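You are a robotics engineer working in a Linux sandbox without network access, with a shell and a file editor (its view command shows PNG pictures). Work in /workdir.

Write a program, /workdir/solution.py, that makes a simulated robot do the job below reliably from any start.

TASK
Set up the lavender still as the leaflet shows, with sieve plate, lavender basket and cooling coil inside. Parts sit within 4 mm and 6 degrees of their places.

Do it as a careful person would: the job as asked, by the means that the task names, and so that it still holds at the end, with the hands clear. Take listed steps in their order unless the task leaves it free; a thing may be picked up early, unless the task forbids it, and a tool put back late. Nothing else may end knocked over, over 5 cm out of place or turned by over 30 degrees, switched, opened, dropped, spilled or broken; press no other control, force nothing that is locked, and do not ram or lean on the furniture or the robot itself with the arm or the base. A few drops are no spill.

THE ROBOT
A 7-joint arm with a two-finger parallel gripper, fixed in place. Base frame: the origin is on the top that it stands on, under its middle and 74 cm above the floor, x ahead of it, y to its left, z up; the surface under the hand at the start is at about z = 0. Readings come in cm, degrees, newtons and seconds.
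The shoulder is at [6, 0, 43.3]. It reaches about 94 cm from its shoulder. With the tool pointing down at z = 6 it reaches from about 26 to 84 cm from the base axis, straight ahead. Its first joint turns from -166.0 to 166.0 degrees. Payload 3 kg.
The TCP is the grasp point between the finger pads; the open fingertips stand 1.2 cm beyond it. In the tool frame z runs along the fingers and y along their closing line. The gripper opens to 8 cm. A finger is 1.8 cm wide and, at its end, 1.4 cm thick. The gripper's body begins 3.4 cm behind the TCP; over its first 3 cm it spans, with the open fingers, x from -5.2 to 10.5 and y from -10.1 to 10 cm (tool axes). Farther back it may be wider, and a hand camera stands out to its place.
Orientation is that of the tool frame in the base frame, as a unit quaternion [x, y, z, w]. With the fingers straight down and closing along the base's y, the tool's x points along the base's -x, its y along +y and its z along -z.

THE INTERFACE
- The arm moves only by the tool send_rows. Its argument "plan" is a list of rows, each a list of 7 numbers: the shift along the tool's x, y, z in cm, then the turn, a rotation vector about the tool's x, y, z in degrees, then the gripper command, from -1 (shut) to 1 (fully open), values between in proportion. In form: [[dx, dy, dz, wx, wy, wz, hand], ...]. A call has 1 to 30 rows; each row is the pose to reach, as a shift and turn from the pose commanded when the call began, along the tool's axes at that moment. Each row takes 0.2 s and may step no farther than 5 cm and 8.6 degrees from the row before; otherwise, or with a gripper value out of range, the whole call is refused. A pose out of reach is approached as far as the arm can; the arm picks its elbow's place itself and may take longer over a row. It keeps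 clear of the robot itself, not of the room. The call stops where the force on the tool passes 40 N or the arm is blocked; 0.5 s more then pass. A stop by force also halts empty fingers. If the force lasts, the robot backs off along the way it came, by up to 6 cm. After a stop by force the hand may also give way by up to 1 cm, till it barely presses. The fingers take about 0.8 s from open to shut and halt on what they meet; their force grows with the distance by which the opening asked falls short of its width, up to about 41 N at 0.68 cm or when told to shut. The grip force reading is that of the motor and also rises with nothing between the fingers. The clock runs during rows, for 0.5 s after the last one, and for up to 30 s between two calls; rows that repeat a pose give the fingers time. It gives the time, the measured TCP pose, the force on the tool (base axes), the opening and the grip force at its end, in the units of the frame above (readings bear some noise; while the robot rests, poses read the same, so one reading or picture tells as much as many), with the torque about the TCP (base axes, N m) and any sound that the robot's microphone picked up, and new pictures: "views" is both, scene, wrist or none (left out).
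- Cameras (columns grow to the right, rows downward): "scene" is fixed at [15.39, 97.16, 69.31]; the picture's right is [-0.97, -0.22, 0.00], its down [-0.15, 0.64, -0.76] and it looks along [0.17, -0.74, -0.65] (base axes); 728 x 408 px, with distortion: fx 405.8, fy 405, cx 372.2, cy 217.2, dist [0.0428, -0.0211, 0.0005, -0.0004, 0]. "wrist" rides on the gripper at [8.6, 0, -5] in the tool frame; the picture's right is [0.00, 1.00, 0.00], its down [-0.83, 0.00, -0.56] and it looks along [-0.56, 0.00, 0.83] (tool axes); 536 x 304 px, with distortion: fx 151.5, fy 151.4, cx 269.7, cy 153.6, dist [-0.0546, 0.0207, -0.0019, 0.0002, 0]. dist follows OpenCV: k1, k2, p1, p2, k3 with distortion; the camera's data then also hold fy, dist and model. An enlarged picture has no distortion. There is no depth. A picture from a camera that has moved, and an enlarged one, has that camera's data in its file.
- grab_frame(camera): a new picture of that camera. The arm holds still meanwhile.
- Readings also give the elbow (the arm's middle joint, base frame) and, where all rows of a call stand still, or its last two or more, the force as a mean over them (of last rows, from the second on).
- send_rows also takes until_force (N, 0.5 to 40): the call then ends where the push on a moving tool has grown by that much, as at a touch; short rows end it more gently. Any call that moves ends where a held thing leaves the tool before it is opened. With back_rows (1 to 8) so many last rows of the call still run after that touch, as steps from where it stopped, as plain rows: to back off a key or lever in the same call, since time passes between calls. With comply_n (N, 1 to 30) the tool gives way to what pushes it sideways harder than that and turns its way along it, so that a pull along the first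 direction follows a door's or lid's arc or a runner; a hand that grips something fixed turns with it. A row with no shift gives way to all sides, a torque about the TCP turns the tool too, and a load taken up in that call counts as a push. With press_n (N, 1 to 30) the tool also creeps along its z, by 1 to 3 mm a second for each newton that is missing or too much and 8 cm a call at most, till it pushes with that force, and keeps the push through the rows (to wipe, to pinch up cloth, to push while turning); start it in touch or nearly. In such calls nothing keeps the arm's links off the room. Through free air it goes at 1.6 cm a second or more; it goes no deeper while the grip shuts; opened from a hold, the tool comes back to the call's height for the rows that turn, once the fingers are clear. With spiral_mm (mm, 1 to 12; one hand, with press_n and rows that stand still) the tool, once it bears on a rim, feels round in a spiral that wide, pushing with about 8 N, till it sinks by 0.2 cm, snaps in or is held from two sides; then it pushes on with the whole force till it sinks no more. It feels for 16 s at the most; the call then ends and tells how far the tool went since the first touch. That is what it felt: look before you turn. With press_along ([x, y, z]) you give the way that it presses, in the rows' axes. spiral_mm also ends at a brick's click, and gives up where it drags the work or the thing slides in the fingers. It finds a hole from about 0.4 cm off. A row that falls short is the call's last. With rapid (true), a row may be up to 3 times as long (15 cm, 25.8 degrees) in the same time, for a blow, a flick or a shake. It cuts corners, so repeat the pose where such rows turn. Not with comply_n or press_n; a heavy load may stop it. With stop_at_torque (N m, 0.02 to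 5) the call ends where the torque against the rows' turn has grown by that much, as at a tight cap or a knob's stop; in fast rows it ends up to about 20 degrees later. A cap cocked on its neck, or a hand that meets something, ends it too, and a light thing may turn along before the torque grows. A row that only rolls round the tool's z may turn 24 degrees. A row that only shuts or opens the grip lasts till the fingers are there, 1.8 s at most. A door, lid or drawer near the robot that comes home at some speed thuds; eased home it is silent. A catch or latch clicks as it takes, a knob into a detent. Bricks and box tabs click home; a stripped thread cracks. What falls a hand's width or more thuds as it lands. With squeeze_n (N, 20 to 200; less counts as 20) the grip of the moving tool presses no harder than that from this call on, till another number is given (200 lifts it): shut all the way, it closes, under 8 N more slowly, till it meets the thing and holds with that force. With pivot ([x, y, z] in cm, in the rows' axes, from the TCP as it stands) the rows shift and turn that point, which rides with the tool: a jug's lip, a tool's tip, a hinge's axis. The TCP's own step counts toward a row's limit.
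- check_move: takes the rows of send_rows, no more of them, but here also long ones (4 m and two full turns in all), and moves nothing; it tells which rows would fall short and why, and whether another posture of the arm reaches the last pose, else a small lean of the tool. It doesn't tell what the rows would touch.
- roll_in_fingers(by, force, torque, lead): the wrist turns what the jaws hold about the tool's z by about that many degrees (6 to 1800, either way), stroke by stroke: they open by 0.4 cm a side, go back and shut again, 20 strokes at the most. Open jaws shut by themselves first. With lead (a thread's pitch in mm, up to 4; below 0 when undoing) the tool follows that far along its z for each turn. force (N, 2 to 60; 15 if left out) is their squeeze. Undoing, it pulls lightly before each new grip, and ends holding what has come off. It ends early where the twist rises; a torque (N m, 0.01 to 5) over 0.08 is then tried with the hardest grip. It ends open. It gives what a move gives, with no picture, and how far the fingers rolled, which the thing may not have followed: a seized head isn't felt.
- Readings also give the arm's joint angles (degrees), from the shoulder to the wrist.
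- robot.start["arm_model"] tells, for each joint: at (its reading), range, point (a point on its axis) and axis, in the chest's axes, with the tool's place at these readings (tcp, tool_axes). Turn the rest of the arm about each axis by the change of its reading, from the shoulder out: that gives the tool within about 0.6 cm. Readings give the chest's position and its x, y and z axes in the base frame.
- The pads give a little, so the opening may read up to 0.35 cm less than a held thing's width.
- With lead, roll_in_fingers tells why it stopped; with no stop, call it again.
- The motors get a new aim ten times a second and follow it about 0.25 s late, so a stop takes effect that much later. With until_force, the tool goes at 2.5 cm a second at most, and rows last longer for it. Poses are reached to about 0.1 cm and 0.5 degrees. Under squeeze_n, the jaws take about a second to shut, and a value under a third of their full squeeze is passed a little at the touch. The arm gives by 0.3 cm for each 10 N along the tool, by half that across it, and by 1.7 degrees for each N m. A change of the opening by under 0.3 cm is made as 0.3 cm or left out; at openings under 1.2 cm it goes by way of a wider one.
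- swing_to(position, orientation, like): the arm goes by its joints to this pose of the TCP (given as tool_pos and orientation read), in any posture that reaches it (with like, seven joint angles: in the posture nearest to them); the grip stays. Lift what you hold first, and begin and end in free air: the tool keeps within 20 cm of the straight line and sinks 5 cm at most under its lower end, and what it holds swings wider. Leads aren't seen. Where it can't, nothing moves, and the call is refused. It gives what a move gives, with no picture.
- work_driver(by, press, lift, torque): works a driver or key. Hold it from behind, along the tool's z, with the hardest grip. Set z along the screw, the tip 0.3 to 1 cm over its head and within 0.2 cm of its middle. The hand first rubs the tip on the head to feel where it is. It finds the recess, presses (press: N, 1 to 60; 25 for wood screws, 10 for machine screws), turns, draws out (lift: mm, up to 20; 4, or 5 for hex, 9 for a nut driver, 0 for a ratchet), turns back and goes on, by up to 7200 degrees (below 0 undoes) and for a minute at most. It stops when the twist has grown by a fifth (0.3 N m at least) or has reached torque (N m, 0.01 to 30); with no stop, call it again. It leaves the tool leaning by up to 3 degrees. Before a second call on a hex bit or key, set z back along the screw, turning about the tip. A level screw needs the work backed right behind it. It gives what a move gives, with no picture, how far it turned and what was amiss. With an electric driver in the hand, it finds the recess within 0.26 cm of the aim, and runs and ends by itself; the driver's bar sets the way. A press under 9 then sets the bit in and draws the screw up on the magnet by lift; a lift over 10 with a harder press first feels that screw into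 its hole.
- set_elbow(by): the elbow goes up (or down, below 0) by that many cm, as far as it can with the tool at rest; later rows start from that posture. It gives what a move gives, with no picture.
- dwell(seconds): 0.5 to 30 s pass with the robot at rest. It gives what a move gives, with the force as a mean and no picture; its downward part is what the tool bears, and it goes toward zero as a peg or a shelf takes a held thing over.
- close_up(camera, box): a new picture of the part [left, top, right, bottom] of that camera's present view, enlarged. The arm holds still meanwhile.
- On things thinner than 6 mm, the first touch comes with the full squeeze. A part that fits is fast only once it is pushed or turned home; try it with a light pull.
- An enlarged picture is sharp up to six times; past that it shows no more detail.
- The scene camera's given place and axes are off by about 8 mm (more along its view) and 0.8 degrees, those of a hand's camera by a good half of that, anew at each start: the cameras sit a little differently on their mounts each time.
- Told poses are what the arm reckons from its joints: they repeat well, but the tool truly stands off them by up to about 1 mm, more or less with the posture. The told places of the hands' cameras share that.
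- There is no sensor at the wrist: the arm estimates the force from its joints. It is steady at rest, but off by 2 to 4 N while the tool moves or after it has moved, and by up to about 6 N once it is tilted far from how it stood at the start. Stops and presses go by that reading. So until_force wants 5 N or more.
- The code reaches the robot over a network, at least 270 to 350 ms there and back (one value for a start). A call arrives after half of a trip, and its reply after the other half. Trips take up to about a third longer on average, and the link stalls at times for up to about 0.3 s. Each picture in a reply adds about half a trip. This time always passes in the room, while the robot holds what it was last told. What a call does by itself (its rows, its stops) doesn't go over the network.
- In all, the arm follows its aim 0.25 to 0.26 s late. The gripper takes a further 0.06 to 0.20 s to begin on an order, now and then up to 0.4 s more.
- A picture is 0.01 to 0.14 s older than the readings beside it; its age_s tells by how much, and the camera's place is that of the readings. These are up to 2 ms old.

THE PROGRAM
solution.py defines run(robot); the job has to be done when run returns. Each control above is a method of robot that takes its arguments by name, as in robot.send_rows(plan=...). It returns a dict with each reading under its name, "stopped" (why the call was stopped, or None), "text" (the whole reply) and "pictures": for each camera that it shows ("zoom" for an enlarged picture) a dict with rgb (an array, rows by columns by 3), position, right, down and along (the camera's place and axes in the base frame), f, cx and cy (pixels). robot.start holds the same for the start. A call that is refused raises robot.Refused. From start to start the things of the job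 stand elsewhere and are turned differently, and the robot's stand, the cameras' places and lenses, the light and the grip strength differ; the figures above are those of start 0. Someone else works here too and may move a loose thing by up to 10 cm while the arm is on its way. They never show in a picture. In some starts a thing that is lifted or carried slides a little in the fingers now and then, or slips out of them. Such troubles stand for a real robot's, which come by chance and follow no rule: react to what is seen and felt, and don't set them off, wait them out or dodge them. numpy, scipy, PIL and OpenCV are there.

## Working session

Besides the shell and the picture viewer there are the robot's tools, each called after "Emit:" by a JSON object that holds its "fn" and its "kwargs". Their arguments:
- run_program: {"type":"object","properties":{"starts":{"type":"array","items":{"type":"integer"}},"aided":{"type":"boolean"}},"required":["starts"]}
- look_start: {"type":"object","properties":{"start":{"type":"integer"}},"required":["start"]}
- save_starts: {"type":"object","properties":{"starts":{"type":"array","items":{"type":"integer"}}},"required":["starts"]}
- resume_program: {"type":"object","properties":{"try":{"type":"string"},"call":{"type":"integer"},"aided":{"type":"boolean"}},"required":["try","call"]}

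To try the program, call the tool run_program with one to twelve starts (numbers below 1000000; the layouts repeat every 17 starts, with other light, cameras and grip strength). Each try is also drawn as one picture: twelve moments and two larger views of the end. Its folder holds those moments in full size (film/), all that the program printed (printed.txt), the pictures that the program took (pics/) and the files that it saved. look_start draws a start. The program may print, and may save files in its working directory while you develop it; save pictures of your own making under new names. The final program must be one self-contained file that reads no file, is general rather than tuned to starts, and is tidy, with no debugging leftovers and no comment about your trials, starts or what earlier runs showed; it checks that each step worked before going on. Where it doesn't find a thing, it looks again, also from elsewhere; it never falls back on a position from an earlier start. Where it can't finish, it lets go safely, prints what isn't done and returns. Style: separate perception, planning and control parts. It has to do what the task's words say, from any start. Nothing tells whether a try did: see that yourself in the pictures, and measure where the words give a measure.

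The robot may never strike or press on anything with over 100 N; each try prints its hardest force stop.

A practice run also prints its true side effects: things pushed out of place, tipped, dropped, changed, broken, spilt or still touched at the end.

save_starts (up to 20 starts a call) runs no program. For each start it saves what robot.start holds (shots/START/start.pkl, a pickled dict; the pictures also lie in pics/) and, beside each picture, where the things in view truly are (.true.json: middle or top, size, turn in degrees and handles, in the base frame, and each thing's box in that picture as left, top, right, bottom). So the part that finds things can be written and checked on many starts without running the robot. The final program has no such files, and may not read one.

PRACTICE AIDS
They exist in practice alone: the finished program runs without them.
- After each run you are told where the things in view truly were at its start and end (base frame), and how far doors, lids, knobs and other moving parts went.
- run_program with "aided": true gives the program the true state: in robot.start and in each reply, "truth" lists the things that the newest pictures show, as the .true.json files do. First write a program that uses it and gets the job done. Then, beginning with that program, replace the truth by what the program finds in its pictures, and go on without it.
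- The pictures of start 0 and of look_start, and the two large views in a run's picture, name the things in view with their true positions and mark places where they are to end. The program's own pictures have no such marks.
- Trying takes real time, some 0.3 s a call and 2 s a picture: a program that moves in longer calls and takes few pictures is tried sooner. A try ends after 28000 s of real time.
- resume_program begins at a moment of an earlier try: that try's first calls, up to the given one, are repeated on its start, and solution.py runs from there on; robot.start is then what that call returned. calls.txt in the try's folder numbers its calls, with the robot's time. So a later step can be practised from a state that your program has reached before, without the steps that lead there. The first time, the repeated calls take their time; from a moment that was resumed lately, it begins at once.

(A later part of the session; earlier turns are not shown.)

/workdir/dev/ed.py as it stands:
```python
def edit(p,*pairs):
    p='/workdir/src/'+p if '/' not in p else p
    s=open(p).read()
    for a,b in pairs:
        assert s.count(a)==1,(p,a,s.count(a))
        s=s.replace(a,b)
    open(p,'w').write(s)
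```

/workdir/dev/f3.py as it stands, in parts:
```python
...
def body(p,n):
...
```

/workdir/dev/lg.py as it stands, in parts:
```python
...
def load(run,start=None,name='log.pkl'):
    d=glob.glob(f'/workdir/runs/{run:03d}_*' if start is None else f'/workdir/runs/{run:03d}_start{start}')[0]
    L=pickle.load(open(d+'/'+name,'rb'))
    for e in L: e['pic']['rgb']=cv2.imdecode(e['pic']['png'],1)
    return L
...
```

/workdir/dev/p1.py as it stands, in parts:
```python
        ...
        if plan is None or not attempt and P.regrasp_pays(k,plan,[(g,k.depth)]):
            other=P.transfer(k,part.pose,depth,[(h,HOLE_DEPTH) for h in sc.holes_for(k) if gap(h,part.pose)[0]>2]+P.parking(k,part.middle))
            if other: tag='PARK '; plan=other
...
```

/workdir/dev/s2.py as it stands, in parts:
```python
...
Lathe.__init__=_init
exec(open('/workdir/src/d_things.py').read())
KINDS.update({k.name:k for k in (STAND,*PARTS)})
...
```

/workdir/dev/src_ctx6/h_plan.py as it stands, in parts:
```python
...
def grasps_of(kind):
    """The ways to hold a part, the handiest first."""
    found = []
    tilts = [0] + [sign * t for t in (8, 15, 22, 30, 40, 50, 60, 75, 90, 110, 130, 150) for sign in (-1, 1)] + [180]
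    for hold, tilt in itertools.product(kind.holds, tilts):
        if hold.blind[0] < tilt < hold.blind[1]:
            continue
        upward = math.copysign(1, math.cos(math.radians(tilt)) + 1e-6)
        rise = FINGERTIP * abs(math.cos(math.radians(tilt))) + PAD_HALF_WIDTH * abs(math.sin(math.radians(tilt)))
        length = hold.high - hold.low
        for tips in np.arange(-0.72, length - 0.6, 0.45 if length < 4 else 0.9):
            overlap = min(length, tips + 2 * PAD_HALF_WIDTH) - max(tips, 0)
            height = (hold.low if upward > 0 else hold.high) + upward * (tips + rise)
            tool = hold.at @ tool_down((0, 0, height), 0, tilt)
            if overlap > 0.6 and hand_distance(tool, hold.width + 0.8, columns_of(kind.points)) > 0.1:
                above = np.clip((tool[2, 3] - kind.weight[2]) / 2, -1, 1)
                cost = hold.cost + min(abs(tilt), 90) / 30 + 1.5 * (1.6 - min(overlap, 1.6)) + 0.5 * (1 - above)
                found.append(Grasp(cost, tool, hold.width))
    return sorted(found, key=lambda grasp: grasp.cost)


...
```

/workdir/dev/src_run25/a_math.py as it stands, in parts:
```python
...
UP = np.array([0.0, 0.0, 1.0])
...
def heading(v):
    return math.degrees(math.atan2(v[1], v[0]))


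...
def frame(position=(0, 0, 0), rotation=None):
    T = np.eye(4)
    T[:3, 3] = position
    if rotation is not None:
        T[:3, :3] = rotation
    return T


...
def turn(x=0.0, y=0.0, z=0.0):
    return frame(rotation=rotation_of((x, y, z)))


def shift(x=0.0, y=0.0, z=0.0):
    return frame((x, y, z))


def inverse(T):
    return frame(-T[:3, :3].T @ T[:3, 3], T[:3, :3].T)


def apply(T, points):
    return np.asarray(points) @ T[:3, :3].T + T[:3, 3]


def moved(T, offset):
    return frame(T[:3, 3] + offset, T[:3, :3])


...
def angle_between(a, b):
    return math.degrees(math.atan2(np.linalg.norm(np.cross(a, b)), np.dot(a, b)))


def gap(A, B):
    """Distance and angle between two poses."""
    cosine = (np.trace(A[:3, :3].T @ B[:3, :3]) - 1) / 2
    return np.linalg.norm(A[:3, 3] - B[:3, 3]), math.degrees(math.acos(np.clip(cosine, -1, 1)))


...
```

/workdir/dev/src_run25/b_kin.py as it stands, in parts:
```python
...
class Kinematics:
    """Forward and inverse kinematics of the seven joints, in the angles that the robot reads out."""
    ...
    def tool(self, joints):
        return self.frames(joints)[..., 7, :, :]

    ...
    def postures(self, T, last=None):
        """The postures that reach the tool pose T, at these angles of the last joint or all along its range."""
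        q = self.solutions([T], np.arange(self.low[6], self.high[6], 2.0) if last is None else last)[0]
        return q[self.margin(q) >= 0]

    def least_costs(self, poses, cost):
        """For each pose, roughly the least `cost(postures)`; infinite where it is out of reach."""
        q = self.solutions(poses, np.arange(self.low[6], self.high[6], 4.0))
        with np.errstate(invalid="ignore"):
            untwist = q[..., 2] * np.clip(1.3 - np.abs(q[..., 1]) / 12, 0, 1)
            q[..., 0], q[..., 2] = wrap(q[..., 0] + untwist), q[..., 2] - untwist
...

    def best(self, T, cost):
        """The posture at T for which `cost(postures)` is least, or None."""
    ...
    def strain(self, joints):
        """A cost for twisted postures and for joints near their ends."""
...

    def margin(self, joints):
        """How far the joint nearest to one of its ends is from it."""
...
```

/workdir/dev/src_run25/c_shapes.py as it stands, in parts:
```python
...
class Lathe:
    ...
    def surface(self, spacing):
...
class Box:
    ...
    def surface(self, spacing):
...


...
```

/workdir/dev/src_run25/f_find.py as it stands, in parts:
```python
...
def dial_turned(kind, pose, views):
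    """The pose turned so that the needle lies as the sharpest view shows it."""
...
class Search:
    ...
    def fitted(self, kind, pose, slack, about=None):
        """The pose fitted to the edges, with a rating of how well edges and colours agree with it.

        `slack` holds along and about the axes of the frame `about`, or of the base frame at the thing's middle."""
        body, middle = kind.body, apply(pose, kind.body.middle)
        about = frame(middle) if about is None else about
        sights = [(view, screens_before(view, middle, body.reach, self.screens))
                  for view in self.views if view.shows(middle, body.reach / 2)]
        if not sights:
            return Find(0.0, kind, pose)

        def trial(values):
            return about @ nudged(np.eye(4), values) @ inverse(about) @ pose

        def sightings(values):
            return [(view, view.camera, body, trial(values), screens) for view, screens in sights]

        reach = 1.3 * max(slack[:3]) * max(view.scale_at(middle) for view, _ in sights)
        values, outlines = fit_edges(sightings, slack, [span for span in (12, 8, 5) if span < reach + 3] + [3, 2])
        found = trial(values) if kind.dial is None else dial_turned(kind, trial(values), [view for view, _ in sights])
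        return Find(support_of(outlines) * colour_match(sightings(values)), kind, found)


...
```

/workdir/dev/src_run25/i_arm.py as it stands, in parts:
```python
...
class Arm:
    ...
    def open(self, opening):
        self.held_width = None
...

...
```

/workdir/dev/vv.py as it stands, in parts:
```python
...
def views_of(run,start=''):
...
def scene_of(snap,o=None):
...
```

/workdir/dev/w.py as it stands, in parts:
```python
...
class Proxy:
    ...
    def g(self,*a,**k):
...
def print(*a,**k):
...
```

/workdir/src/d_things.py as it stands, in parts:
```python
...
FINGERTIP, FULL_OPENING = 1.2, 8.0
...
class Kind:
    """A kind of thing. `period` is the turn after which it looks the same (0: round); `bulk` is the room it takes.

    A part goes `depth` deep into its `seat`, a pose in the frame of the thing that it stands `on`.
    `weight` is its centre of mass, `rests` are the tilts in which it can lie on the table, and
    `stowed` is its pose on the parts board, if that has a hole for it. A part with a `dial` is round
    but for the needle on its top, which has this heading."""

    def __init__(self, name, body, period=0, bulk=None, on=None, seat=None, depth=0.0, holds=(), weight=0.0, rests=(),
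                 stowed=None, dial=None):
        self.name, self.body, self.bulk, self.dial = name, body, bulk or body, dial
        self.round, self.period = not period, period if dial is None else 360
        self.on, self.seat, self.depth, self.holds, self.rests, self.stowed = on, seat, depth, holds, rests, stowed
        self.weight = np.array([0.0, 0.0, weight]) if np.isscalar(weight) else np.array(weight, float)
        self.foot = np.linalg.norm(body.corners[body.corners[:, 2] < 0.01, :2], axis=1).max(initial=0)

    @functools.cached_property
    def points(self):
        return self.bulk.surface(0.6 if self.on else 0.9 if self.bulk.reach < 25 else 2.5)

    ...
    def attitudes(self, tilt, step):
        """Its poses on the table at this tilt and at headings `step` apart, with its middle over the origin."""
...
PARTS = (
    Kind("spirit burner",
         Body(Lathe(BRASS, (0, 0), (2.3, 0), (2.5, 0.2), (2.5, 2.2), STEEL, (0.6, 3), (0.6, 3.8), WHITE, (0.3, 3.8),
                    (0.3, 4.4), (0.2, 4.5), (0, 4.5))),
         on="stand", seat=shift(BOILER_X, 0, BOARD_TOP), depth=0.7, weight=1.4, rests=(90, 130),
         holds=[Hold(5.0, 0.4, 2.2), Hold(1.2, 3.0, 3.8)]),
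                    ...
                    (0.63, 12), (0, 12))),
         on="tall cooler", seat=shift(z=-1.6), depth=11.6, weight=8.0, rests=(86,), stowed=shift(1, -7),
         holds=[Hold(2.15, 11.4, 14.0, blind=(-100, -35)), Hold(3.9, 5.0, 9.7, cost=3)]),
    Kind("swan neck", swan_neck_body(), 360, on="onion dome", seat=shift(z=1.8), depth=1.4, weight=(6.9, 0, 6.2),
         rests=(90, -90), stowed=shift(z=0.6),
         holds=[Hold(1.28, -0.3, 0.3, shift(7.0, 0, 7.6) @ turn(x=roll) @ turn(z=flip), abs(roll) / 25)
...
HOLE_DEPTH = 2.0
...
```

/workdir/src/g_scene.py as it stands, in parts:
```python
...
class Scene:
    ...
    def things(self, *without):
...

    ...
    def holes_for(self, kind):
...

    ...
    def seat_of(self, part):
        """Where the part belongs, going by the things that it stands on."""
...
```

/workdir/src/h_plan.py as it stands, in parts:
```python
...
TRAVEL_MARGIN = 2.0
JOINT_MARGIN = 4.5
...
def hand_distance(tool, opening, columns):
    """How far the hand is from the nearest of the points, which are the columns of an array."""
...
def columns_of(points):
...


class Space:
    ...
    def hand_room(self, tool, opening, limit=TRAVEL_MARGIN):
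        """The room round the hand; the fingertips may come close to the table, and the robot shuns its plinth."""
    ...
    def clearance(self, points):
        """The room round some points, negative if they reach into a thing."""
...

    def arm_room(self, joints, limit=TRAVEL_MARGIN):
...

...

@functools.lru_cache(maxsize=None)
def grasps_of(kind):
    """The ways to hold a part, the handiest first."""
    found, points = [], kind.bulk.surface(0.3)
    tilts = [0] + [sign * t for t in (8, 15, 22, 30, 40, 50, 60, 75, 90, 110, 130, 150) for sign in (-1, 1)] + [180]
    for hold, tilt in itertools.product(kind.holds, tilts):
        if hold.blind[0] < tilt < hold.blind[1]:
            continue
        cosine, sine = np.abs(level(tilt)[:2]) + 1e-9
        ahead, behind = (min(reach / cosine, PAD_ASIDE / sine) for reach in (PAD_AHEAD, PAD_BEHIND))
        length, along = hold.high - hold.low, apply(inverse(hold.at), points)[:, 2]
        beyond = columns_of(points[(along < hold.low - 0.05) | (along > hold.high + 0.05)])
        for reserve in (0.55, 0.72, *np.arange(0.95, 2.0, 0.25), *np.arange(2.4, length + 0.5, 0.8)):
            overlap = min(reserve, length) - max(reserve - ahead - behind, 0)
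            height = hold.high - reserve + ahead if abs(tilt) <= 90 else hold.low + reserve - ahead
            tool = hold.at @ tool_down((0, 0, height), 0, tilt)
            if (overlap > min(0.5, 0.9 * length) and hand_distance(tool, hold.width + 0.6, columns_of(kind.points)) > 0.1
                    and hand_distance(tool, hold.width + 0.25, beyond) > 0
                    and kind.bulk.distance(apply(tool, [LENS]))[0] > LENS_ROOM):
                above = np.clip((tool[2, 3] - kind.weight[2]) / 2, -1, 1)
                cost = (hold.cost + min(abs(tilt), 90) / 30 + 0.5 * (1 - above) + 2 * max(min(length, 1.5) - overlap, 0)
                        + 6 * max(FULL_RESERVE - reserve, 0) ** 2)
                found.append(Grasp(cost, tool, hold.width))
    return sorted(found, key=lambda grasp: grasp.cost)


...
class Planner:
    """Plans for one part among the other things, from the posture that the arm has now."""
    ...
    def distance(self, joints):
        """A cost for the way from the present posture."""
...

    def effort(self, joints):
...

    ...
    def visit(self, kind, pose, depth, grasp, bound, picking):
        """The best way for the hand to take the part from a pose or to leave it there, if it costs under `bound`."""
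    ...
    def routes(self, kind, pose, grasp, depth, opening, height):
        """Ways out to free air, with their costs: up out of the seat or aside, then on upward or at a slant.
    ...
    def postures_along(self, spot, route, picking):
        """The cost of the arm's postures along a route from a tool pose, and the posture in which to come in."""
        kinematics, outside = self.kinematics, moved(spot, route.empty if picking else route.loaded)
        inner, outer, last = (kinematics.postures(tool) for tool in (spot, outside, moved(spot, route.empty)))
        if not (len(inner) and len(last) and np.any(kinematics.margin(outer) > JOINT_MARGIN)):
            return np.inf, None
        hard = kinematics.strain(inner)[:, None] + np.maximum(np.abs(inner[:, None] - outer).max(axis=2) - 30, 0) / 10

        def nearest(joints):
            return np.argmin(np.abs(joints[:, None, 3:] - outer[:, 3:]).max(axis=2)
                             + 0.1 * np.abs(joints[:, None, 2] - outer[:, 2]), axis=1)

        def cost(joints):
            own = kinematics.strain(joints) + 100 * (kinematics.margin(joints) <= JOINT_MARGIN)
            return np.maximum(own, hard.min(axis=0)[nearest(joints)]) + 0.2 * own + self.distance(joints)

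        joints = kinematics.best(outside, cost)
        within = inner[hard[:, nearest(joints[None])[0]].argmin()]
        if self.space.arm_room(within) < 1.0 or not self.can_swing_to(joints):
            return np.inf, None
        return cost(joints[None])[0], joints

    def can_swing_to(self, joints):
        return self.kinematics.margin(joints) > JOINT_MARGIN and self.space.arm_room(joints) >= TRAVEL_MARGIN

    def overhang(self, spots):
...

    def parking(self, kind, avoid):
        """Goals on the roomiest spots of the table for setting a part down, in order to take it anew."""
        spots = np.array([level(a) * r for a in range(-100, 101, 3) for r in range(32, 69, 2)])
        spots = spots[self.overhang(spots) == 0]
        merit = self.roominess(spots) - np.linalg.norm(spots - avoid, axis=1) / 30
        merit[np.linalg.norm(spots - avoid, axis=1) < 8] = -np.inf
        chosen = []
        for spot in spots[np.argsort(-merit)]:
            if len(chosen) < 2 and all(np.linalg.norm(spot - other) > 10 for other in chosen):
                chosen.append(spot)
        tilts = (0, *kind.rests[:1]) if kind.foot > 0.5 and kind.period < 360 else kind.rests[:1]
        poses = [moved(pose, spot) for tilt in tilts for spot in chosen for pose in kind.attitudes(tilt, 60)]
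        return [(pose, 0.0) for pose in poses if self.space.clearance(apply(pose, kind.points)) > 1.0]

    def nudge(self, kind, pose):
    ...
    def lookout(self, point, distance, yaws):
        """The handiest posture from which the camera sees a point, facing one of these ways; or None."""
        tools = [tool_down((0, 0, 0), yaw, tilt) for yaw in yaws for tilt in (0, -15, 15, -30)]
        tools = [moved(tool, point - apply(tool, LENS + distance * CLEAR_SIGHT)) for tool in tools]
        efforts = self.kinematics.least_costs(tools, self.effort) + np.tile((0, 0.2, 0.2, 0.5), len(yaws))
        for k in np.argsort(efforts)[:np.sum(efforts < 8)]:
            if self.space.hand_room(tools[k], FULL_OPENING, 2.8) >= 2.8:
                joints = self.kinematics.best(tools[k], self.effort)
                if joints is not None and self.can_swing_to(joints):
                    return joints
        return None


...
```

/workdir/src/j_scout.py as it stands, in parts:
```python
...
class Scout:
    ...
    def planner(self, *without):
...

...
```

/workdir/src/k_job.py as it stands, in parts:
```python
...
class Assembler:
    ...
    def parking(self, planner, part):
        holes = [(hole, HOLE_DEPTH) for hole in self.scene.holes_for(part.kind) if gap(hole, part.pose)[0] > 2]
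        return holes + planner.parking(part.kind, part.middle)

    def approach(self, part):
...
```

```bash
cd /workdir && sed -n 134,160p runs/027_start27/log.txt | cut -c1-250; grep -h "===== thermo" -A14 runs/02[1-7]*/log.txt | grep -E "refit thermo|held" | grep -oE "(refit|held)|yaw[-0-9.]+" | paste -s -d' ' | sed 's/ refit/\nrefit/g' | awk '{printf "%s ", $0; if ($0 ~ /held/) print ""}' | sed 's/yaw//g; s/held //g' | cut -c1-150; cat src/b_kin.py
```

```text
 267  408s   sits [58, 71, 72] err[0.   0.06 0.02] tilt 0.0/0 rel [ 0.05 -0.01  0.  ]
 267  408s ===== blue flask
 267  451s  plan blue flask c2.7(1.1 0.5) grasp [0.   0.   4.77] w 2.3 tilts 30 30 open 4.3 3.5 depth 0.0 0.0 43s
 272  465s   MOVED tall cooler from [ 15.24 -28.27   5.  ] to [ 14.92 -28.48   5.  ]
 273  466s     refit blue flask s0.56 err[-0.11  0.12  0.  ] tilt 0.0/0
 276  468s     refit blue flask s0.48 err[-0.04  0.16 -0.  ] tilt 0.0/0
 280  471s   stop send_rows stopped in row 1: the force on the tool passed its limit at  [-0.4, 0.6, -1.4] [20.05, -12.35, 4.88]
 282  475s   held [20, 38, 42, 45] shift [-0.15  0.14  0.  ] [-0.   1.6  0. ] err[-0.12  0.19  0.05] tilt 1.6/0 toseat [ -5.96 -19.39   0.26] 1.5 w2.16 F [ 1.  -0.9 -2.7]
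 282  475s  PARK blue flask c0.6 [27.28 29.25  0.  ] tilt 28 [  54.   32.    2.  138.  -12.   40. -183.]
 288  495s   held [40, 46, 46, 46] shift [-0.27  0.08  0.05] [-0.   1.6  0. ] err[-0.09  0.1  -0.03] tilt 1.5/0  w2.16 F [ 0.3 -3.1 -0.6]
 293  501s   held [44, 48, 45, 45] shift [-0.27  0.08  0.05] [-0.   1.6  0. ] err[-0.02  0.07  0.01] tilt 0.3/1  w2.16 F [-0.1 -2.  -2.5]
 294  504s   stop send_rows stopped in row 7: touch; t [0.4, -1.3, 0.2] [27.33, 29.06, 4.92]
 295  505s   held [46, 49, 51, 49] shift [-0.27  0.08  0.05] [-0.   1.6  0. ] err[-0.07  0.11  0.06] tilt 0.4/1 toseat [ 1.32 22.12 -2.14] 0.5 w2.16 F [ 0.4 -1.3  0.2]
 298  510s  plan blue flask c7.2(0.2 6.6) grasp [0.   0.   4.61] w 2.3 tilts 8 8 open 4.3 3.5 depth 0.0 0.7 3s
 302  513s     refit blue flask s0.55 err[-0.05  0.14  0.06] tilt 0.4/0
 305  516s     refit blue flask s0.53 err[-0.06  0.19  0.06] tilt 0.4/0
 310  521s   held [30, 44, 44, 44] shift [ 0.17  0.1  -0.11] [-0.  0.  0.] err[-0.17  0.06 -0.02] tilt 0.6/1 toseat [ 1.12 22.08  0.28] 0.6 w2.23 F [-1.1 -1.2 -1.6]
 310  521s  insert blue flask c6.4 [26.01  7.18  2.2 ] tilt 8 [ 63.   4. -21. 166. 142. -10. -76.]
 314  532s REFUSED swing_to it found no way there; nothing [ 41. -14. -17. 162.  58. -10. -71.] [ 41. -17. -23. 168. 110. -25. -68.]
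 319  539s     support stand 50 err[ 0.03  0.18 -0.  ] tilt 0.0/0 yaw-0.2
 319  539s   held [23, 52, 52, 38, 50] shift [ 0.08 -0.1  -0.13] [0. 0. 0.] err[-0.    0.17 -0.01] tilt 0.2/1 toseat [ 0.12  0.1  11.09] 0.1 w2.23 F [ 0.1 -1.4  1.1]
 325  547s     support stand 42 err[ 0.03  0.2  -0.  ] tilt 0.0/0 yaw-0.0
 325  547s   held [17, 22, 23, 23, 42] shift [ 0.01 -0.05 -0.01] [-0.  0.  0.] err[-0.06  0.13 -0.04] tilt 0.1/1 toseat [-0.14 -0.04  1.46] 0.0 w2.23 F [-0.7 -0.3  0.4]
 327  550s     support stand 37 err[ 0.    0.22 -0.  ] tilt 0.0/0 yaw-0.1
 327  550s   held [17, 23, 21, 21, 37] shift [-0.   -0.08 -0.19] [-0.  0.  0.] err[-0.11  0.17 -0.1 ] tilt 0.4/1 toseat [ 0.03 -0.04  1.21] 0.5 w2.23 F [-0.4 -0.6 -0.7]
 329  552s     support stand 42 err[-0.    0.19 -0.  ] tilt 0.1/0 yaw-0.1
 329  552s   held [18, 24, 22, 23, 42] shift [ 0.06 -0.04 -0.2 ] [-0.  0.  0.] err[-0.09  0.15 -0.13] tilt 0.2/1 toseat [ 0.06 -0.02  1.38] 0.2 w2.23 F [ 0.3  0.2 -0.5]
refit refit 
refit -0.1 refit 0.2 refit 0.4 -1.1 -1.2 -1.4 -0.3 
refit 0.1 refit 0.7 0.7 1.0 0.6 1.0 
refit -1.4 refit -1.1 refit -0.5 -0.3 0.9 -1.3 0.4 
refit -0.1 refit -0.3 refit 0.2 2.6 1.8 3.5 3.1 
refit -0.2 refit -0.2 -0.2 -0.2 -0.3 -0.4 
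refit -0.5 refit 0.5 refit -0.3 -2.2 -2.2 -2.0 -1.3 
refit -0.3 refit -1.2 refit -0.5 -0.6 -0.4 0.7 -0.5 
refit 0.2 refit 0.6 -0.4 0.5 0.2 0.4 
refit -0.7 refit 0.0 refit -0.3 -0.1 -0.3 -0.8 -0.8 
refit -0.6 refit -1.8 refit -1.8 -2.0 -0.6 -5.7 -2.6 
refit -1.3 refit -0.4 refit -1.5 -1.0 -1.1 -0.0 -0.8 
refit -0.7 refit -0.5 refit -0.5 -2.5 -3.0 -3.1 -2.9 -3.0 
refit -0.0 refit -0.3 -0.5 -0.5 -1.0 -8.1 
refit -0.0 refit -1.3 -1.8 -1.8 -1.8 -1.8 -1.8 -1.8 
refit 0.6 refit 0.3 refit -0.1 -1.0 -0.1 -0.3 -0.3 
# ======================================================================
# The arm's kinematics
# ======================================================================

class Kinematics:
    """Forward and inverse kinematics of the seven joints, in the angles that the robot reads out."""

    UPPER_ARM, ELBOW_OFFSET, FOREARM, WRIST_OFFSET, WRIST_TO_TCP = 31.6, 8.25, 38.4, 8.8, 20.7

    def __init__(self, start):
        model = start["arm_model"]
        self.shoulder = np.array(model["point"][0]) + np.array(start["chest position"])
        self.low, self.high = np.array(model["range"], float).T

    def frames(self, joints):
        """The frames after each joint and the tool's frame: [..., 8, 4, 4]."""
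        joints = np.radians(np.asarray(joints, float))
        steps = (((0, 0, 0), 2, 1), ((0, 0, 0), 1, 1), ((0, 0, self.UPPER_ARM), 2, 1),
                 ((self.ELBOW_OFFSET, 0, 0), 1, 1), ((-self.ELBOW_OFFSET, 0, self.FOREARM), 2, 1),
                 ((0, 0, 0), 1, 1), ((-self.WRIST_OFFSET, 0, 0), 2, 1))
        T = frame(self.shoulder)
        result = []
        for k, (offset, axis, _) in enumerate(steps):
            link = np.broadcast_to(frame(offset), joints.shape[:-1] + (4, 4)).copy()
            i, j = (axis + 1) % 3, (axis + 2) % 3
            link[..., i, i] = link[..., j, j] = np.cos(joints[..., k])
            link[..., j, i] = np.sin(joints[..., k])
            link[..., i, j] = -link[..., j, i]
            T = T @ link
            result.append(T)
        result.append(T @ shift(z=self.WRIST_TO_TCP))
        return np.stack(result, axis=-3)

    def tool(self, joints):
        return self.frames(joints)[..., 7, :, :]

    def solutions(self, poses, last):
        """Four solutions for each tool pose and angle of the last joint, [poses, 4 * angles, 7]; NaN where none is."""
        x, y, z, tcp = np.repeat(np.asarray(poses)[:, :3], len(last), axis=0).transpose(2, 0, 1)
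        q7 = np.radians(np.tile(last, len(poses)))
        x6 = np.cos(q7)[:, None] * x - np.sin(q7)[:, None] * y
        y6 = np.cross(z, x6)
        wrist = tcp - self.WRIST_TO_TCP * z + self.WRIST_OFFSET * x6 - self.shoulder
        span = np.linalg.norm(wrist, axis=1)
        a, upper, fore = self.ELBOW_OFFSET, self.UPPER_ARM, self.FOREARM
        l1, l2 = math.hypot(a, upper), math.hypot(a, fore)
        with np.errstate(invalid="ignore"):
            q4 = np.arccos((span ** 2 - l1 ** 2 - l2 ** 2) / (2 * l1 * l2)) + math.atan2(a, upper) + math.atan2(a, fore)
            along = fore + upper * np.cos(q4) + a * np.sin(q4)
            across = -a - upper * np.sin(q4) + a * np.cos(q4)
            wz, wx = np.sum(wrist * z, axis=1), np.sum(wrist * x6, axis=1)
            spread = np.arccos(along / np.hypot(wz, wx))
        found = []
        for side in (1, -1):
            q6 = np.arctan2(-wx, wz) + side * spread
            z5 = np.cos(q6)[:, None] * z - np.sin(q6)[:, None] * x6
            x4 = (wrist - along[:, None] * z5) / across[:, None]
            y4 = np.cross(z5, x4)
            q5 = np.arctan2(-np.sum(y6 * x4, axis=1), np.sum(y6 * y4, axis=1))
            z3 = np.cos(q4)[:, None] * z5 - np.sin(q4)[:, None] * x4
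            for lean in (1, -1):
                q1 = np.arctan2(lean * z3[:, 1], lean * z3[:, 0])
                q2 = lean * np.arccos(np.clip(z3[:, 2], -1, 1))
                y2 = np.stack([-np.sin(q1), np.cos(q1), 0 * q1], axis=1)
                q3 = np.arctan2(-np.sum(y4 * np.cross(y2, z3), axis=1), np.sum(y4 * y2, axis=1))
                found.append(np.stack([q1, q2, q3, q4, q5, q6, q7], axis=1).reshape(len(poses), -1, 7))
        q = np.degrees(np.concatenate(found, axis=1))
        q[..., 5] = wrap(q[..., 5] - 73) + 73
        return q

    def postures(self, T, last=None):
        """The postures that reach the tool pose T, at these angles of the last joint or all along its range."""
        q = self.solutions([T], np.arange(self.low[6], self.high[6], 2.0) if last is None else last)[0]
        return q[self.margin(q) >= 0]

    def least_costs(self, poses, cost):
        """For each pose, roughly the least `cost(postures)`; infinite where it is out of reach."""
        q = self.solutions(poses, np.arange(self.low[6], self.high[6], 4.0))
        with np.errstate(invalid="ignore"):
            untwist = q[..., 2] * np.clip(1.3 - np.abs(q[..., 1]) / 12, 0, 1)
            q[..., 0], q[..., 2] = wrap(q[..., 0] + untwist), q[..., 2] - untwist
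            return np.where(self.margin(q) >= 0, cost(q), np.inf).min(axis=1)

    def best(self, T, cost):
        """The posture at T for which `cost(postures)` is least, or None."""
        found = self.postures(T)
        if not len(found):
            return None
        seeds = found[np.argsort(cost(found))[:3], 6]
        upright = found[np.argmin(np.abs(found[:, 1])), 6]
        found = self.postures(T, np.add.outer([*seeds, upright], np.linspace(-2, 2, 21)).ravel())
        return found[np.argmin(cost(found))]

    def nearest(self, T, joints, leeway=12):
        """The easiest posture at T that keeps within about `leeway` of these joint angles, or None."""
        return self.best(T, lambda q: self.strain(q) + np.sum(((q - joints) / leeway) ** 2, axis=-1))

    def strain(self, joints):
        """A cost for twisted postures and for joints near their ends."""
        slack = np.minimum(joints - self.low, self.high - joints)
        tight = np.maximum(1 - slack / (25, 20, 25, 12, 25, 20, 20), 0)
        return 6 * np.sum(tight ** 2, axis=-1) + (joints[..., 2] / 45) ** 2 + (joints[..., 4] / 110) ** 2

    def margin(self, joints):
        """How far the joint nearest to one of its ends is from it."""
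        return np.minimum(joints - self.low, self.high - joints).min(axis=-1)
```

```bash
cd /workdir/dev && cat > t3.py <<'EOF'
from p1 import *
for start,n in ((34,526),(26,520)):
    S=pickle.load(open(f'/workdir/runs/027_start{start}/state_thermometer.pkl','rb')); K=Kinematics(S['start'])
    V={e['n']:e for e in views_of(27,start)}; e=V[n]; sc=scene_of(e['before']); part=sc.named['thermometer']; k=part.kind
    P=Planner(K,sc.things(part),S['table'],e['joints'])
    m=inverse(part.pose)@e['tool']; g=min(grasps_of(k),key=lambda g:gap(g.tool,m)[0]+gap(g.tool,m)[1]/5); print(gap(g.tool,m),g.tool[:3,3],e['joints'])
    seat=sc.seat_of(part); tool=seat@g.tool
    print('visit',P.visit(k,seat,k.depth,g,35,False) is not None, P.kinematics.least_costs([tool,shift(z=3.5)@tool],P.effort),P.space.hand_room(tool,4.5))
    for i,(c,r) in enumerate(P.routes(k,seat,g,k.depth,4.53,0)):
        if i<3: print(c,r,P.postures_along(tool,r,False))
    print('parking',len(P.parking(k,part.middle)),[P.visit(k,h,2,g,35,False) is not None for h in sc.holes_for(k)])
EOF
OMP_NUM_THREADS=1 python t3.py
```

```text
(np.float64(7.407775423123775e-15), 2.4148365394514667e-06) [0.   0.   1.95] [-10.7  11.  -19.1 140.9   7.2  28.8 -24.4]
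visit False [5.2  3.33] 1.149652123451233
0.0 Route(mouth=array([0., 0., 4.]), loaded=array([0., 0., 4.]), empty=array([0., 0., 6.])) (inf, None)
0.3 Route(mouth=array([0., 0., 4.]), loaded=array([0., 0., 4.]), empty=array([0.74, 0.51, 5.79])) (inf, None)
0.425 Route(mouth=array([0., 0., 4.]), loaded=array([0., 0., 4.]), empty=array([0.88, 0.15, 5.79])) (inf, None)
parking 12 [False]
(np.float64(4.440892098500626e-16), 1.2074182697257333e-06) [0.   0.   2.21] [-98.5  44.3  -1.4 116.9   2.5  26.8  -0.7]
visit False [2.35 1.12] 1.3200000524520874
0.0 Route(mouth=array([0., 0., 4.]), loaded=array([0., 0., 4.]), empty=array([0., 0., 6.])) (inf, None)
0.3 Route(mouth=array([0., 0., 4.]), loaded=array([0., 0., 4.]), empty=array([ 0.86, -0.25,  5.79])) (inf, None)
0.425 Route(mouth=array([0., 0., 4.]), loaded=array([0., 0., 4.]), empty=array([ 0.67, -0.59,  5.79])) (inf, None)
parking 12 [False]
```

```bash
cd /workdir/dev && cat >> t3.py <<'EOF'
    for q0 in (e['joints'],S['start']['joint angles']):
      P=Planner(K,sc.things(part),S['table'],q0)
      f=P.can_swing_to
      def cs(j): print('   swing',j.round(),K.margin(j),P.space.arm_room(j)); return f(j)
      P.can_swing_to=cs; a=P.space.arm_room
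      def ar(j,*x): r=a(j,*x); print('   room',j.round(),r); return r
      P.space.arm_room=ar
      c,r=next(P.routes(k,seat,g,k.depth,4.53,0)); print(P.postures_along(tool,r,False))
      print([len(K.postures(t)) for t in (tool,moved(tool,r.loaded),moved(tool,r.empty))],K.margin(K.postures(moved(tool,r.loaded))).max())
      for pose,d in P.parking(k,part.middle)[:12:3]+[(h,2) for h in sc.holes_for(k)]:
          t=pose@g.tool; print('park',pose[:3,3],t[2,2],P.space.hand_room(t,4.5),K.least_costs([t],P.effort))
EOF
OMP_NUM_THREADS=1 python t3.py 2>&1 | grep -v Route
```

```text
(np.float64(7.407775423123775e-15), 2.4148365394514667e-06) [0.   0.   1.95] [-10.7  11.  -19.1 140.9   7.2  28.8 -24.4]
visit False [5.2  3.33] 1.149652123451233
parking 12 [False]
   room [-20. -80.  59. 169.  58.  85. -41.] -7.8992360162814546
(inf, None)
[69, 87, 89] 9.600609461506465
park [49.97  2.73  0.14] -0.7071067811865475 0.0 [1.58]
park [49.97  0.76  0.14] -0.7071067811865475 0.0 [1.69]
park [ 18.42 -32.25   0.14] -0.7071067811865475 0.0 [1.49]
park [ 18.42 -34.23   0.14] -0.7071067811865475 0.0 [5.71]
park [ 34.91 -28.79   0.5 ] -0.9999999998844685 -0.6100000143051147 [0.56]
   room [ 91. -82. -60. 169. -59.  87.  51.] 2.0
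   room [ 68. -61. -34. 169. -31.  70.  31.] 2.0
   swing [ 68. -61. -34. 169. -31.  70.  31.] 5.41852676146712 2.0
   room [ 68. -61. -34. 169. -31.  70.  31.] 2.0
(np.float64(5.417747061972582), array([ 67.71, -60.65, -34.28, 168.58, -31.44,  70.25,  30.8 ]))
[69, 87, 89] 9.600609461506465
park [49.97  2.73  0.14] -0.7071067811865475 0.0 [2.11]
park [49.97  0.76  0.14] -0.7071067811865475 0.0 [1.3]
park [ 18.42 -32.25   0.14] -0.7071067811865475 0.0 [1.89]
park [ 18.42 -34.23   0.14] -0.7071067811865475 0.0 [6.27]
park [ 34.91 -28.79   0.5 ] -0.9999999998844685 -0.6100000143051147 [1.12]
(np.float64(4.440892098500626e-16), 1.2074182697257333e-06) [0.   0.   2.21] [-98.5  44.3  -1.4 116.9   2.5  26.8  -0.7]
visit False [2.35 1.12] 1.3200000524520874
parking 12 [False]
   room [-16. -40.  -1. 168.  -1.  60.   1.] 2.0
   room [-18. -44.   2. 164.   1.  68.  -1.] 1.927560159982006
   swing [-18. -44.   2. 164.   1.  68.  -1.] 9.813824519479283 1.927560159982006
   room [-18. -44.   2. 164.   1.  68.  -1.] 1.927560159982006
(inf, None)
[99, 104, 106] 15.34728950813627
park [ -6.6  -36.43   0.14] -0.7854510374179227 0.0 [2.66]
park [ -6.6  -38.41   0.14] -0.7854510374179227 0.0 [9.9]
park [ 36.57 -33.11   0.14] -0.7854510374179227 0.0 [1.03]
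park [ 36.57 -35.09   0.14] -0.7854510374179227 0.0 [2.63]
park [  3.94 -45.14   0.5 ] -0.9902648482034805 -0.5299999713897705 [0.53]
   room [-16. -40.  -1. 168.  -1.  60.   1.] 2.0
   room [-16. -44.  -1. 164.  -0.  68.   1.] 2.0
   swing [-16. -44.  -1. 164.  -0.  68.   1.] 9.809729430321994 2.0
   room [-16. -44.  -1. 164.  -0.  68.   1.] 2.0
(np.float64(1.8249107673740732), array([-15.83, -44.3 ,  -0.54, 164.19,  -0.31,  68.11,   0.8 ]))
[99, 104, 106] 15.34728950813627
park [ -6.6  -36.43   0.14] -0.7854510374179227 0.0 [3.01]
park [ -6.6  -38.41   0.14] -0.7854510374179227 0.0 [10.11]
park [ 36.57 -33.11   0.14] -0.7854510374179227 0.0 [1.41]
park [ 36.57 -35.09   0.14] -0.7854510374179227 0.0 [2.72]
park [  3.94 -45.14   0.5 ] -0.9902648482034805 -0.5299999713897705 [0.91]
```

```bash
cd /workdir/dev && cat gl.py; cat > gl2.py <<'EOF'
from worlds import *
for k in PARTS:
    G=grasps_of(k); out={}
    for g in G:
        t=round(angle_between(g.tool[:3,2],-UP))*(1 if g.tool[2,0]>=0 else -1)
        if abs(t) in (0,8,30,50) and t>=0: out.setdefault((g.width,t),'%.2f/%.1f'%(g.tool[2,3],g.cost))
    print(k.name,len(G),' '.join('%.1f@%d:%s'%(w,t,v) for (w,t),v in sorted(out.items())))
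EOF
OMP_NUM_THREADS=1 python gl2.py > /tmp/g_old.txt; python - <<'EOF'
from ed import edit
edit('h_plan.py',
('''    found, points = [], kind.bulk.surface(0.3)
''','''    found = []
'''),
('''        length, along = hold.high - hold.low, apply(inverse(hold.at), points)[:, 2]
        beyond = columns_of(points[(along < hold.low - 0.05) | (along > hold.high + 0.05)])
''','''        length = hold.high - hold.low
'''),
('''                    and hand_distance(tool, hold.width + 0.25, beyond) > 0
                    and kind.bulk''','''                    and not wedges(kind, hold, tool) and kind.bulk'''),
('''@functools.lru_cache(maxsize=None)
def grasps_of(kind):''','''def wedges(kind, hold, tool):
    """Whether the closing fingers would meet a wider piece of the part beyond the stretch that they are to hold."""
    faces = np.meshgrid(np.linspace(-0.9, 0.9, 13), np.array([-1, 1]) * (hold.width / 2 + 0.04), np.linspace(-0.7, FINGERTIP, 13))
    faces = apply(tool, np.stack(faces, axis=-1).reshape(-1, 3))
    along = apply(inverse(hold.at), faces)[:, 2]
    return np.any((kind.bulk.distance(faces) < 0) & ((along < hold.low) | (along > hold.high)))


@functools.lru_cache(maxsize=None)
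def grasps_of(kind):'''),
('''        if not (len(inner) and len(last) and np.any(kinematics.margin(outer) > JOINT_MARGIN)):
            return np.inf, None
        hard = kinematics.strain(inner)[:, None] + np.maximum(np.abs(inner[:, None] - outer).max(axis=2) - 30, 0) / 10

        def nearest(joints):
            return np.argmin(np.abs(joints[:, None, 3:] - outer[:, 3:]).max(axis=2)
                             + 0.1 * np.abs(joints[:, None, 2] - outer[:, 2]), axis=1)

        def cost(joints):
            own = kinematics.strain(joints) + 100 * (kinematics.margin(joints) <= JOINT_MARGIN)
            return np.maximum(own, hard.min(axis=0)[nearest(joints)]) + 0.2 * own + self.distance(joints)

        joints = kinematics.best(outside, cost)
        within = inner[hard[:, nearest(joints[None])[0]].argmin()]
        if self.space.arm_room(within) < 1.0 or not self.can_swing_to(joints):
            return np.inf, None
        return cost(joints[None])[0], joints

    def can_swing_to(self, joints):
        return self.kinematics.margin(joints) > JOINT_MARGIN and self.space.arm_room(joints) >= TRAVEL_MARGIN
''','''        if not (len(inner) and len(last) and np.any(kinematics.margin(outer) > JOINT_MARGIN)):
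            return np.inf, None
        within = kinematics.strain(inner) + np.where(self.space.arm_room(inner) < 1.0, np.inf, 0)
        hard = np.min(within[:, None] + np.maximum(np.abs(inner[:, None] - outer).max(axis=2) - 30, 0) / 10, axis=0)

        def cost(joints):
            nearest = np.argmin(np.abs(joints[:, None, 3:] - outer[:, 3:]).max(axis=2)
                                + 0.1 * np.abs(joints[:, None, 2] - outer[:, 2]), axis=1)
            own = kinematics.strain(joints)
            return np.maximum(own, hard[nearest]) + 0.2 * own + self.distance(joints) + self.ban(joints)

        joints = kinematics.best(outside, cost)
        return cost(joints[None])[0], joints

    def ban(self, joints):
        """An infinite cost for the postures that the arm cannot swing to."""
        free = (self.kinematics.margin(joints) > JOINT_MARGIN) & (self.space.arm_room(joints) >= TRAVEL_MARGIN)
        return np.where(free, 0, np.inf)
'''),
('''                joints = self.kinematics.best(tools[k], self.effort)
                if joints is not None and self.can_swing_to(joints):
                    return joints''','''                joints = self.kinematics.best(tools[k], lambda joints: self.effort(joints) + self.ban(joints))
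                if joints is not None and self.effort(joints) + self.ban(joints) < 9:
                    return joints'''),
('''    def parking(self, kind, avoid):
        """Goals on the roomiest spots of the table for setting a part down, in order to take it anew."""''',
'''    def parking(self, kind, holes, avoid):
        """Goals for setting a part down, in order to take it anew: the holes, then the roomiest spots of the table."""'''),
('''        tilts = (0, *kind.rests[:1]) if kind.foot > 0.5 and kind.period < 360 else kind.rests[:1]
        poses = [moved(pose, spot) for tilt in tilts for spot in chosen for pose in kind.attitudes(tilt, 60)]
        return [(pose, 0.0) for pose in poses if self.space.clearance(apply(pose, kind.points)) > 1.0]
''','''        tilts = (0,) * kind.stands + kind.rests[:1]
        poses = [moved(pose, spot) for tilt in tilts for spot in chosen for pose in kind.attitudes(tilt, 60)]
        goals = [(hole, HOLE_DEPTH) for hole in holes]
        goals += [(pose, 0.0) for pose in poses if self.space.clearance(apply(pose, kind.points)) > 1.0]
        return [(pose @ turn(z=a), depth) for pose, depth in goals for a in (range(0, 360, 30) if kind.dial else [0])]
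'''))
edit('d_things.py',
('''        self.foot = np.linalg.norm(body.corners[body.corners[:, 2] < 0.01, :2], axis=1).max(initial=0)
''','''        foot = body.corners[body.corners[:, 2] < 0.01, :2]
        self.stands = bool(np.all(np.abs(foot).max(axis=0) > body.bounds[1][2] / 20) and np.abs(foot.mean(axis=0)).max() < 1)
'''))
edit('k_job.py',
('''        holes = [(hole, HOLE_DEPTH) for hole in self.scene.holes_for(part.kind) if gap(hole, part.pose)[0] > 2]
        return holes + planner.parking(part.kind, part.middle)
''','''        holes = [hole for hole in self.scene.holes_for(part.kind) if gap(hole, part.pose)[0] > 2]
        return planner.parking(part.kind, holes, part.middle)
'''))
edit('f_find.py',
('''        about = frame(middle) if about is None else about
        sights =''','''        reads_dial, about = kind.dial is not None and about is None, frame(middle) if about is None else about
        sights ='''),
('''        found = trial(values) if kind.dial is None else dial_turned(kind, trial(values), [view for view, _ in sights])
''','''        found = dial_turned(kind, trial(values), [view for view, _ in sights]) if reads_dial else trial(values)
'''))
EOF
grep -n "\.foot\|can_swing_to" ../src/*.py; OMP_NUM_THREADS=1 python gl2.py > /tmp/g_new.txt; diff /tmp/g_old.txt /tmp/g_new.txt; python -c "
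from worlds import *
print([(k.name,k.stands) for k in PARTS])"
```

```text
from vv import *
for k in PARTS:
    t0=time.time(); G=grasps_of(k); seen=set(); o=[]
    for g in G:
        t=round(angle_between(g.tool[:3,2],-UP))*(1 if apply(g.tool,LENS)[2]-g.tool[2,3]<5.1 else -1)
        if (t,g.width) in seen or t not in (0,8,15,22,30,40,60,90,-22,-40,-60,-90): continue
        seen.add((t,g.width)); o.append('%d:%.2f'%(t,g.tool[2,3])+('' if g.width==G[0].width else '*'))
    print(k.name,len(G),'%.1fs'%(time.time()-t0),' '.join(o))
1,14d0
< spirit burner 206 1.2@0:4.18/7.2 1.2@8:4.36/10.1 1.2@30:4.52/10.9 5.0@0:1.60/0.5 5.0@8:1.61/0.8 5.0@30:1.77/1.5 5.0@50:1.61/2.2
< large ring 1095 1.2@0:0.40/0.6 1.2@8:0.41/0.8 1.2@30:0.57/1.5 1.2@50:0.41/2.4
< boiler 108 5.8@0:6.95/0.0 5.8@8:6.96/0.3 5.8@30:7.12/1.0 5.8@50:7.21/1.7
< sieve plate 109 1.2@0:1.80/0.2 1.2@8:1.81/0.5 1.2@30:1.97/1.2 1.2@50:2.06/2.6
< short column 207 5.7@0:6.65/0.0 5.7@8:6.66/0.3 5.7@30:6.82/1.0 5.7@50:6.66/1.7
< lavender basket 350 1.2@0:6.25/0.0 1.2@8:6.26/0.3 1.2@30:6.42/1.0 1.2@50:6.26/1.7 4.7@0:3.90/5.9 4.7@8:3.91/6.1 4.7@30:3.82/5.0 4.7@50:3.41/5.0
< onion dome 199 2.1@0:6.40/0.1 2.1@8:6.41/0.3 2.1@30:6.82/1.8 2.1@50:6.66/2.5 7.1@0:3.88/12.8 7.1@8:3.89/13.1 7.1@30:3.82/10.7 7.1@50:2.91/6.2
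< blue flask 266 2.3@0:4.35/0.0 2.3@8:4.61/0.3 2.3@30:4.77/1.1 2.3@50:4.61/1.7 4.4@0:2.15/8.9 4.4@8:2.16/9.1 4.4@30:2.07/7.2 4.4@50:1.41/5.3
< funnel 202 4.0@0:3.00/0.4 4.0@8:3.01/0.6 4.0@30:3.17/1.3 4.0@50:3.01/2.0
< small ring 666 1.3@0:0.40/0.6 1.3@8:0.41/0.8 1.3@30:0.57/1.5 1.3@50:0.66/3.0
< tall cooler 226 5.8@0:9.15/0.0 5.8@8:9.16/0.3 5.8@30:9.32/1.0 5.8@50:9.16/1.7
< cooling coil 187 2.1@0:13.15/0.0 2.1@8:13.16/0.3 2.1@30:13.32/1.0 3.9@50:9.36/5.7
< swan neck 1022 1.3@0:7.30/0.3 1.3@8:7.31/0.5 1.3@30:7.47/1.2 1.3@50:8.06/6.0 1.8@0:9.75/3.8 1.8@8:9.76/4.1 1.8@30:9.92/4.8 1.8@50:9.76/5.5
< thermometer 3276 3.3@0:2.20/0.5 3.3@8:2.21/0.8 3.3@30:2.37/1.5 3.3@50:2.21/2.2Traceback (most recent call last):
  File "/workdir/dev/gl2.py", line 1, in <module>
    from worlds import *
  File "/workdir/dev/worlds.py", line 1, in <module>
    from common import *
  File "/workdir/dev/common.py", line 3, in <module>
    for _f in sorted(f[:-3] for f in os.listdir('/workdir/src')): exec(open(f'/workdir/src/{_f}.py').read())
                                                                  ~~~~^^^^^^^^^^^^^^^^^^^^^^^^^^^^^^^^^^^^^^
  File "<string>", line 207, in <module>
  File "<string>", line 63, in __init__
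    return umr_maximum(a, axis, None, out, keepdims, initial, where)
ValueError: zero-size array to reduction operation maximum which has no identity
Traceback (most recent call last):
  File "<string>", line 2, in <module>
    from worlds import *
  File "/workdir/dev/worlds.py", line 1, in <module>
    from common import *
  File "/workdir/dev/common.py", line 3, in <module>
    for _f in sorted(f[:-3] for f in os.listdir('/workdir/src')): exec(open(f'/workdir/src/{_f}.py').read())
                                                                  ~~~~^^^^^^^^^^^^^^^^^^^^^^^^^^^^^^^^^^^^^^
  File "<string>", line 207, in <module>
  File "<string>", line 63, in __init__
ValueError: zero-size array to reduction operation maximum which has no identity
```

```bash
cd /workdir/dev && python - <<'EOF'
from ed import edit
edit('d_things.py',
('''        foot = body.corners[body.corners[:, 2] < 0.01, :2]
        self.stands = bool(np.all(np.abs(foot).max(axis=0) > body.bounds[1][2] / 20) and np.abs(foot.mean(axis=0)).max() < 1)
''',''),
('''    `weight` is its centre of mass, `rests` are the tilts in which it can lie on the table, and
    `stowed` is its pose on the parts board, if that has a hole for it. A part with a `dial` is round
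    but for the needle on its top, which has this heading."""

    def __init__(self, name, body, period=0, bulk=None, on=None, seat=None, depth=0.0, holds=(), weight=0.0, rests=(),
                 stowed=None, dial=None):
        self.name, self.body, self.bulk, self.dial = name, body, bulk or body, dial
''','''    `weight` is its centre of mass, `rests` are the tilts in which it can lie on the table, `stands` tells whether it
    is safe upright there, and `stowed` is its pose on the parts board, if that has a hole for it.
    A part with a `dial` is round but for the needle on its top, which has this heading."""

    def __init__(self, name, body, period=0, bulk=None, on=None, seat=None, depth=0.0, holds=(), weight=0.0, rests=(),
                 stands=True, stowed=None, dial=None):
        self.name, self.body, self.bulk, self.stands, self.dial = name, body, bulk or body, stands, dial
'''),
("weight=8.0, rests=(86,), stowed","weight=8.0, rests=(86,), stands=False, stowed"),
("rests=(90, -90), stowed","rests=(90, -90), stands=False, stowed"))
EOF
OMP_NUM_THREADS=1 python gl2.py > /tmp/g_new.txt; diff /tmp/g_old.txt /tmp/g_new.txt; sed -i 's/P.parking(k,part.middle)/P.parking(k,[],part.middle)/' t3.py; sed -i '/for q0 in/,$d' t3.py; OMP_NUM_THREADS=1 python t3.py | grep -v Route
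sed -i 's/\[(h,HOLE_DEPTH) for h in sc.holes_for(k) if gap(h,part.pose)\[0\]>2\]+P.parking(k,part.middle)/P.parking(k,[h for h in sc.holes_for(k) if gap(h,part.pose)[0]>2],part.middle)/' p1.py
```

```text
1c1
< spirit burner 206 1.2@0:4.18/7.2 1.2@8:4.36/10.1 1.2@30:4.52/10.9 5.0@0:1.60/0.5 5.0@8:1.61/0.8 5.0@30:1.77/1.5 5.0@50:1.61/2.2
---
> spirit burner 199 1.2@0:4.35/9.9 1.2@8:4.36/10.1 1.2@30:4.52/10.9 5.0@0:1.60/0.5 5.0@8:1.61/0.8 5.0@30:1.77/1.5 5.0@50:1.61/2.2
3c3
< boiler 108 5.8@0:6.95/0.0 5.8@8:6.96/0.3 5.8@30:7.12/1.0 5.8@50:7.21/1.7
---
> boiler 92 5.8@0:7.20/0.1 5.8@8:7.21/0.3 5.8@30:7.37/1.1 5.8@50:7.46/2.5
5,9c5,9
< short column 207 5.7@0:6.65/0.0 5.7@8:6.66/0.3 5.7@30:6.82/1.0 5.7@50:6.66/1.7
< lavender basket 350 1.2@0:6.25/0.0 1.2@8:6.26/0.3 1.2@30:6.42/1.0 1.2@50:6.26/1.7 4.7@0:3.90/5.9 4.7@8:3.91/6.1 4.7@30:3.82/5.0 4.7@50:3.41/5.0
< onion dome 199 2.1@0:6.40/0.1 2.1@8:6.41/0.3 2.1@30:6.82/1.8 2.1@50:6.66/2.5 7.1@0:3.88/12.8 7.1@8:3.89/13.1 7.1@30:3.82/10.7 7.1@50:2.91/6.2
< blue flask 266 2.3@0:4.35/0.0 2.3@8:4.61/0.3 2.3@30:4.77/1.1 2.3@50:4.61/1.7 4.4@0:2.15/8.9 4.4@8:2.16/9.1 4.4@30:2.07/7.2 4.4@50:1.41/5.3
< funnel 202 4.0@0:3.00/0.4 4.0@8:3.01/0.6 4.0@30:3.17/1.3 4.0@50:3.01/2.0
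---
> short column 208 5.7@0:6.65/0.0 5.7@8:6.66/0.3 5.7@30:6.82/1.0 5.7@50:6.66/1.7
> lavender basket 352 1.2@0:6.25/0.0 1.2@8:6.26/0.3 1.2@30:6.42/1.0 1.2@50:6.26/1.7 4.7@0:3.90/5.9 4.7@8:3.91/6.1 4.7@30:3.82/5.0 4.7@50:3.41/5.0
> onion dome 191 2.1@0:6.40/0.1 2.1@8:6.66/1.1 2.1@30:6.82/1.8 2.1@50:6.66/2.5 7.1@0:3.88/12.8 7.1@8:3.89/13.1 7.1@30:3.82/10.7 7.1@50:2.91/6.2
> blue flask 248 2.3@0:4.60/0.1 2.3@8:4.61/0.3 2.3@30:5.02/1.8 2.3@50:4.86/2.5 4.4@0:2.15/8.9 4.4@8:2.16/9.1 4.4@30:2.07/7.2 4.4@50:1.41/5.3
> funnel 203 1.5@0:0.55/4.4 1.5@8:0.56/4.6 4.0@0:3.00/0.4 4.0@8:3.01/0.6 4.0@30:3.17/1.3 4.0@50:3.01/2.0
13c13
< swan neck 1022 1.3@0:7.30/0.3 1.3@8:7.31/0.5 1.3@30:7.47/1.2 1.3@50:8.06/6.0 1.8@0:9.75/3.8 1.8@8:9.76/4.1 1.8@30:9.92/4.8 1.8@50:9.76/5.5
---
> swan neck 732 1.3@0:7.30/0.3 1.3@8:7.31/0.5 1.3@30:7.47/1.2 1.3@50:8.06/6.0 1.8@0:9.75/3.8 1.8@8:9.76/4.1 1.8@30:9.92/4.8 1.8@50:9.76/5.5
(np.float64(7.407775423123775e-15), 2.4148365394514667e-06) [0.   0.   1.95] [-10.7  11.  -19.1 140.9   7.2  28.8 -24.4]
visit True [5.2  3.33] 1.149652123451233
parking 168 [False]
(np.float64(4.440892098500626e-16), 1.2074182697257333e-06) [0.   0.   2.21] [-98.5  44.3  -1.4 116.9   2.5  26.8  -0.7]
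visit True [2.35 1.12] 1.3200000524520874
parking 168 [False]
```

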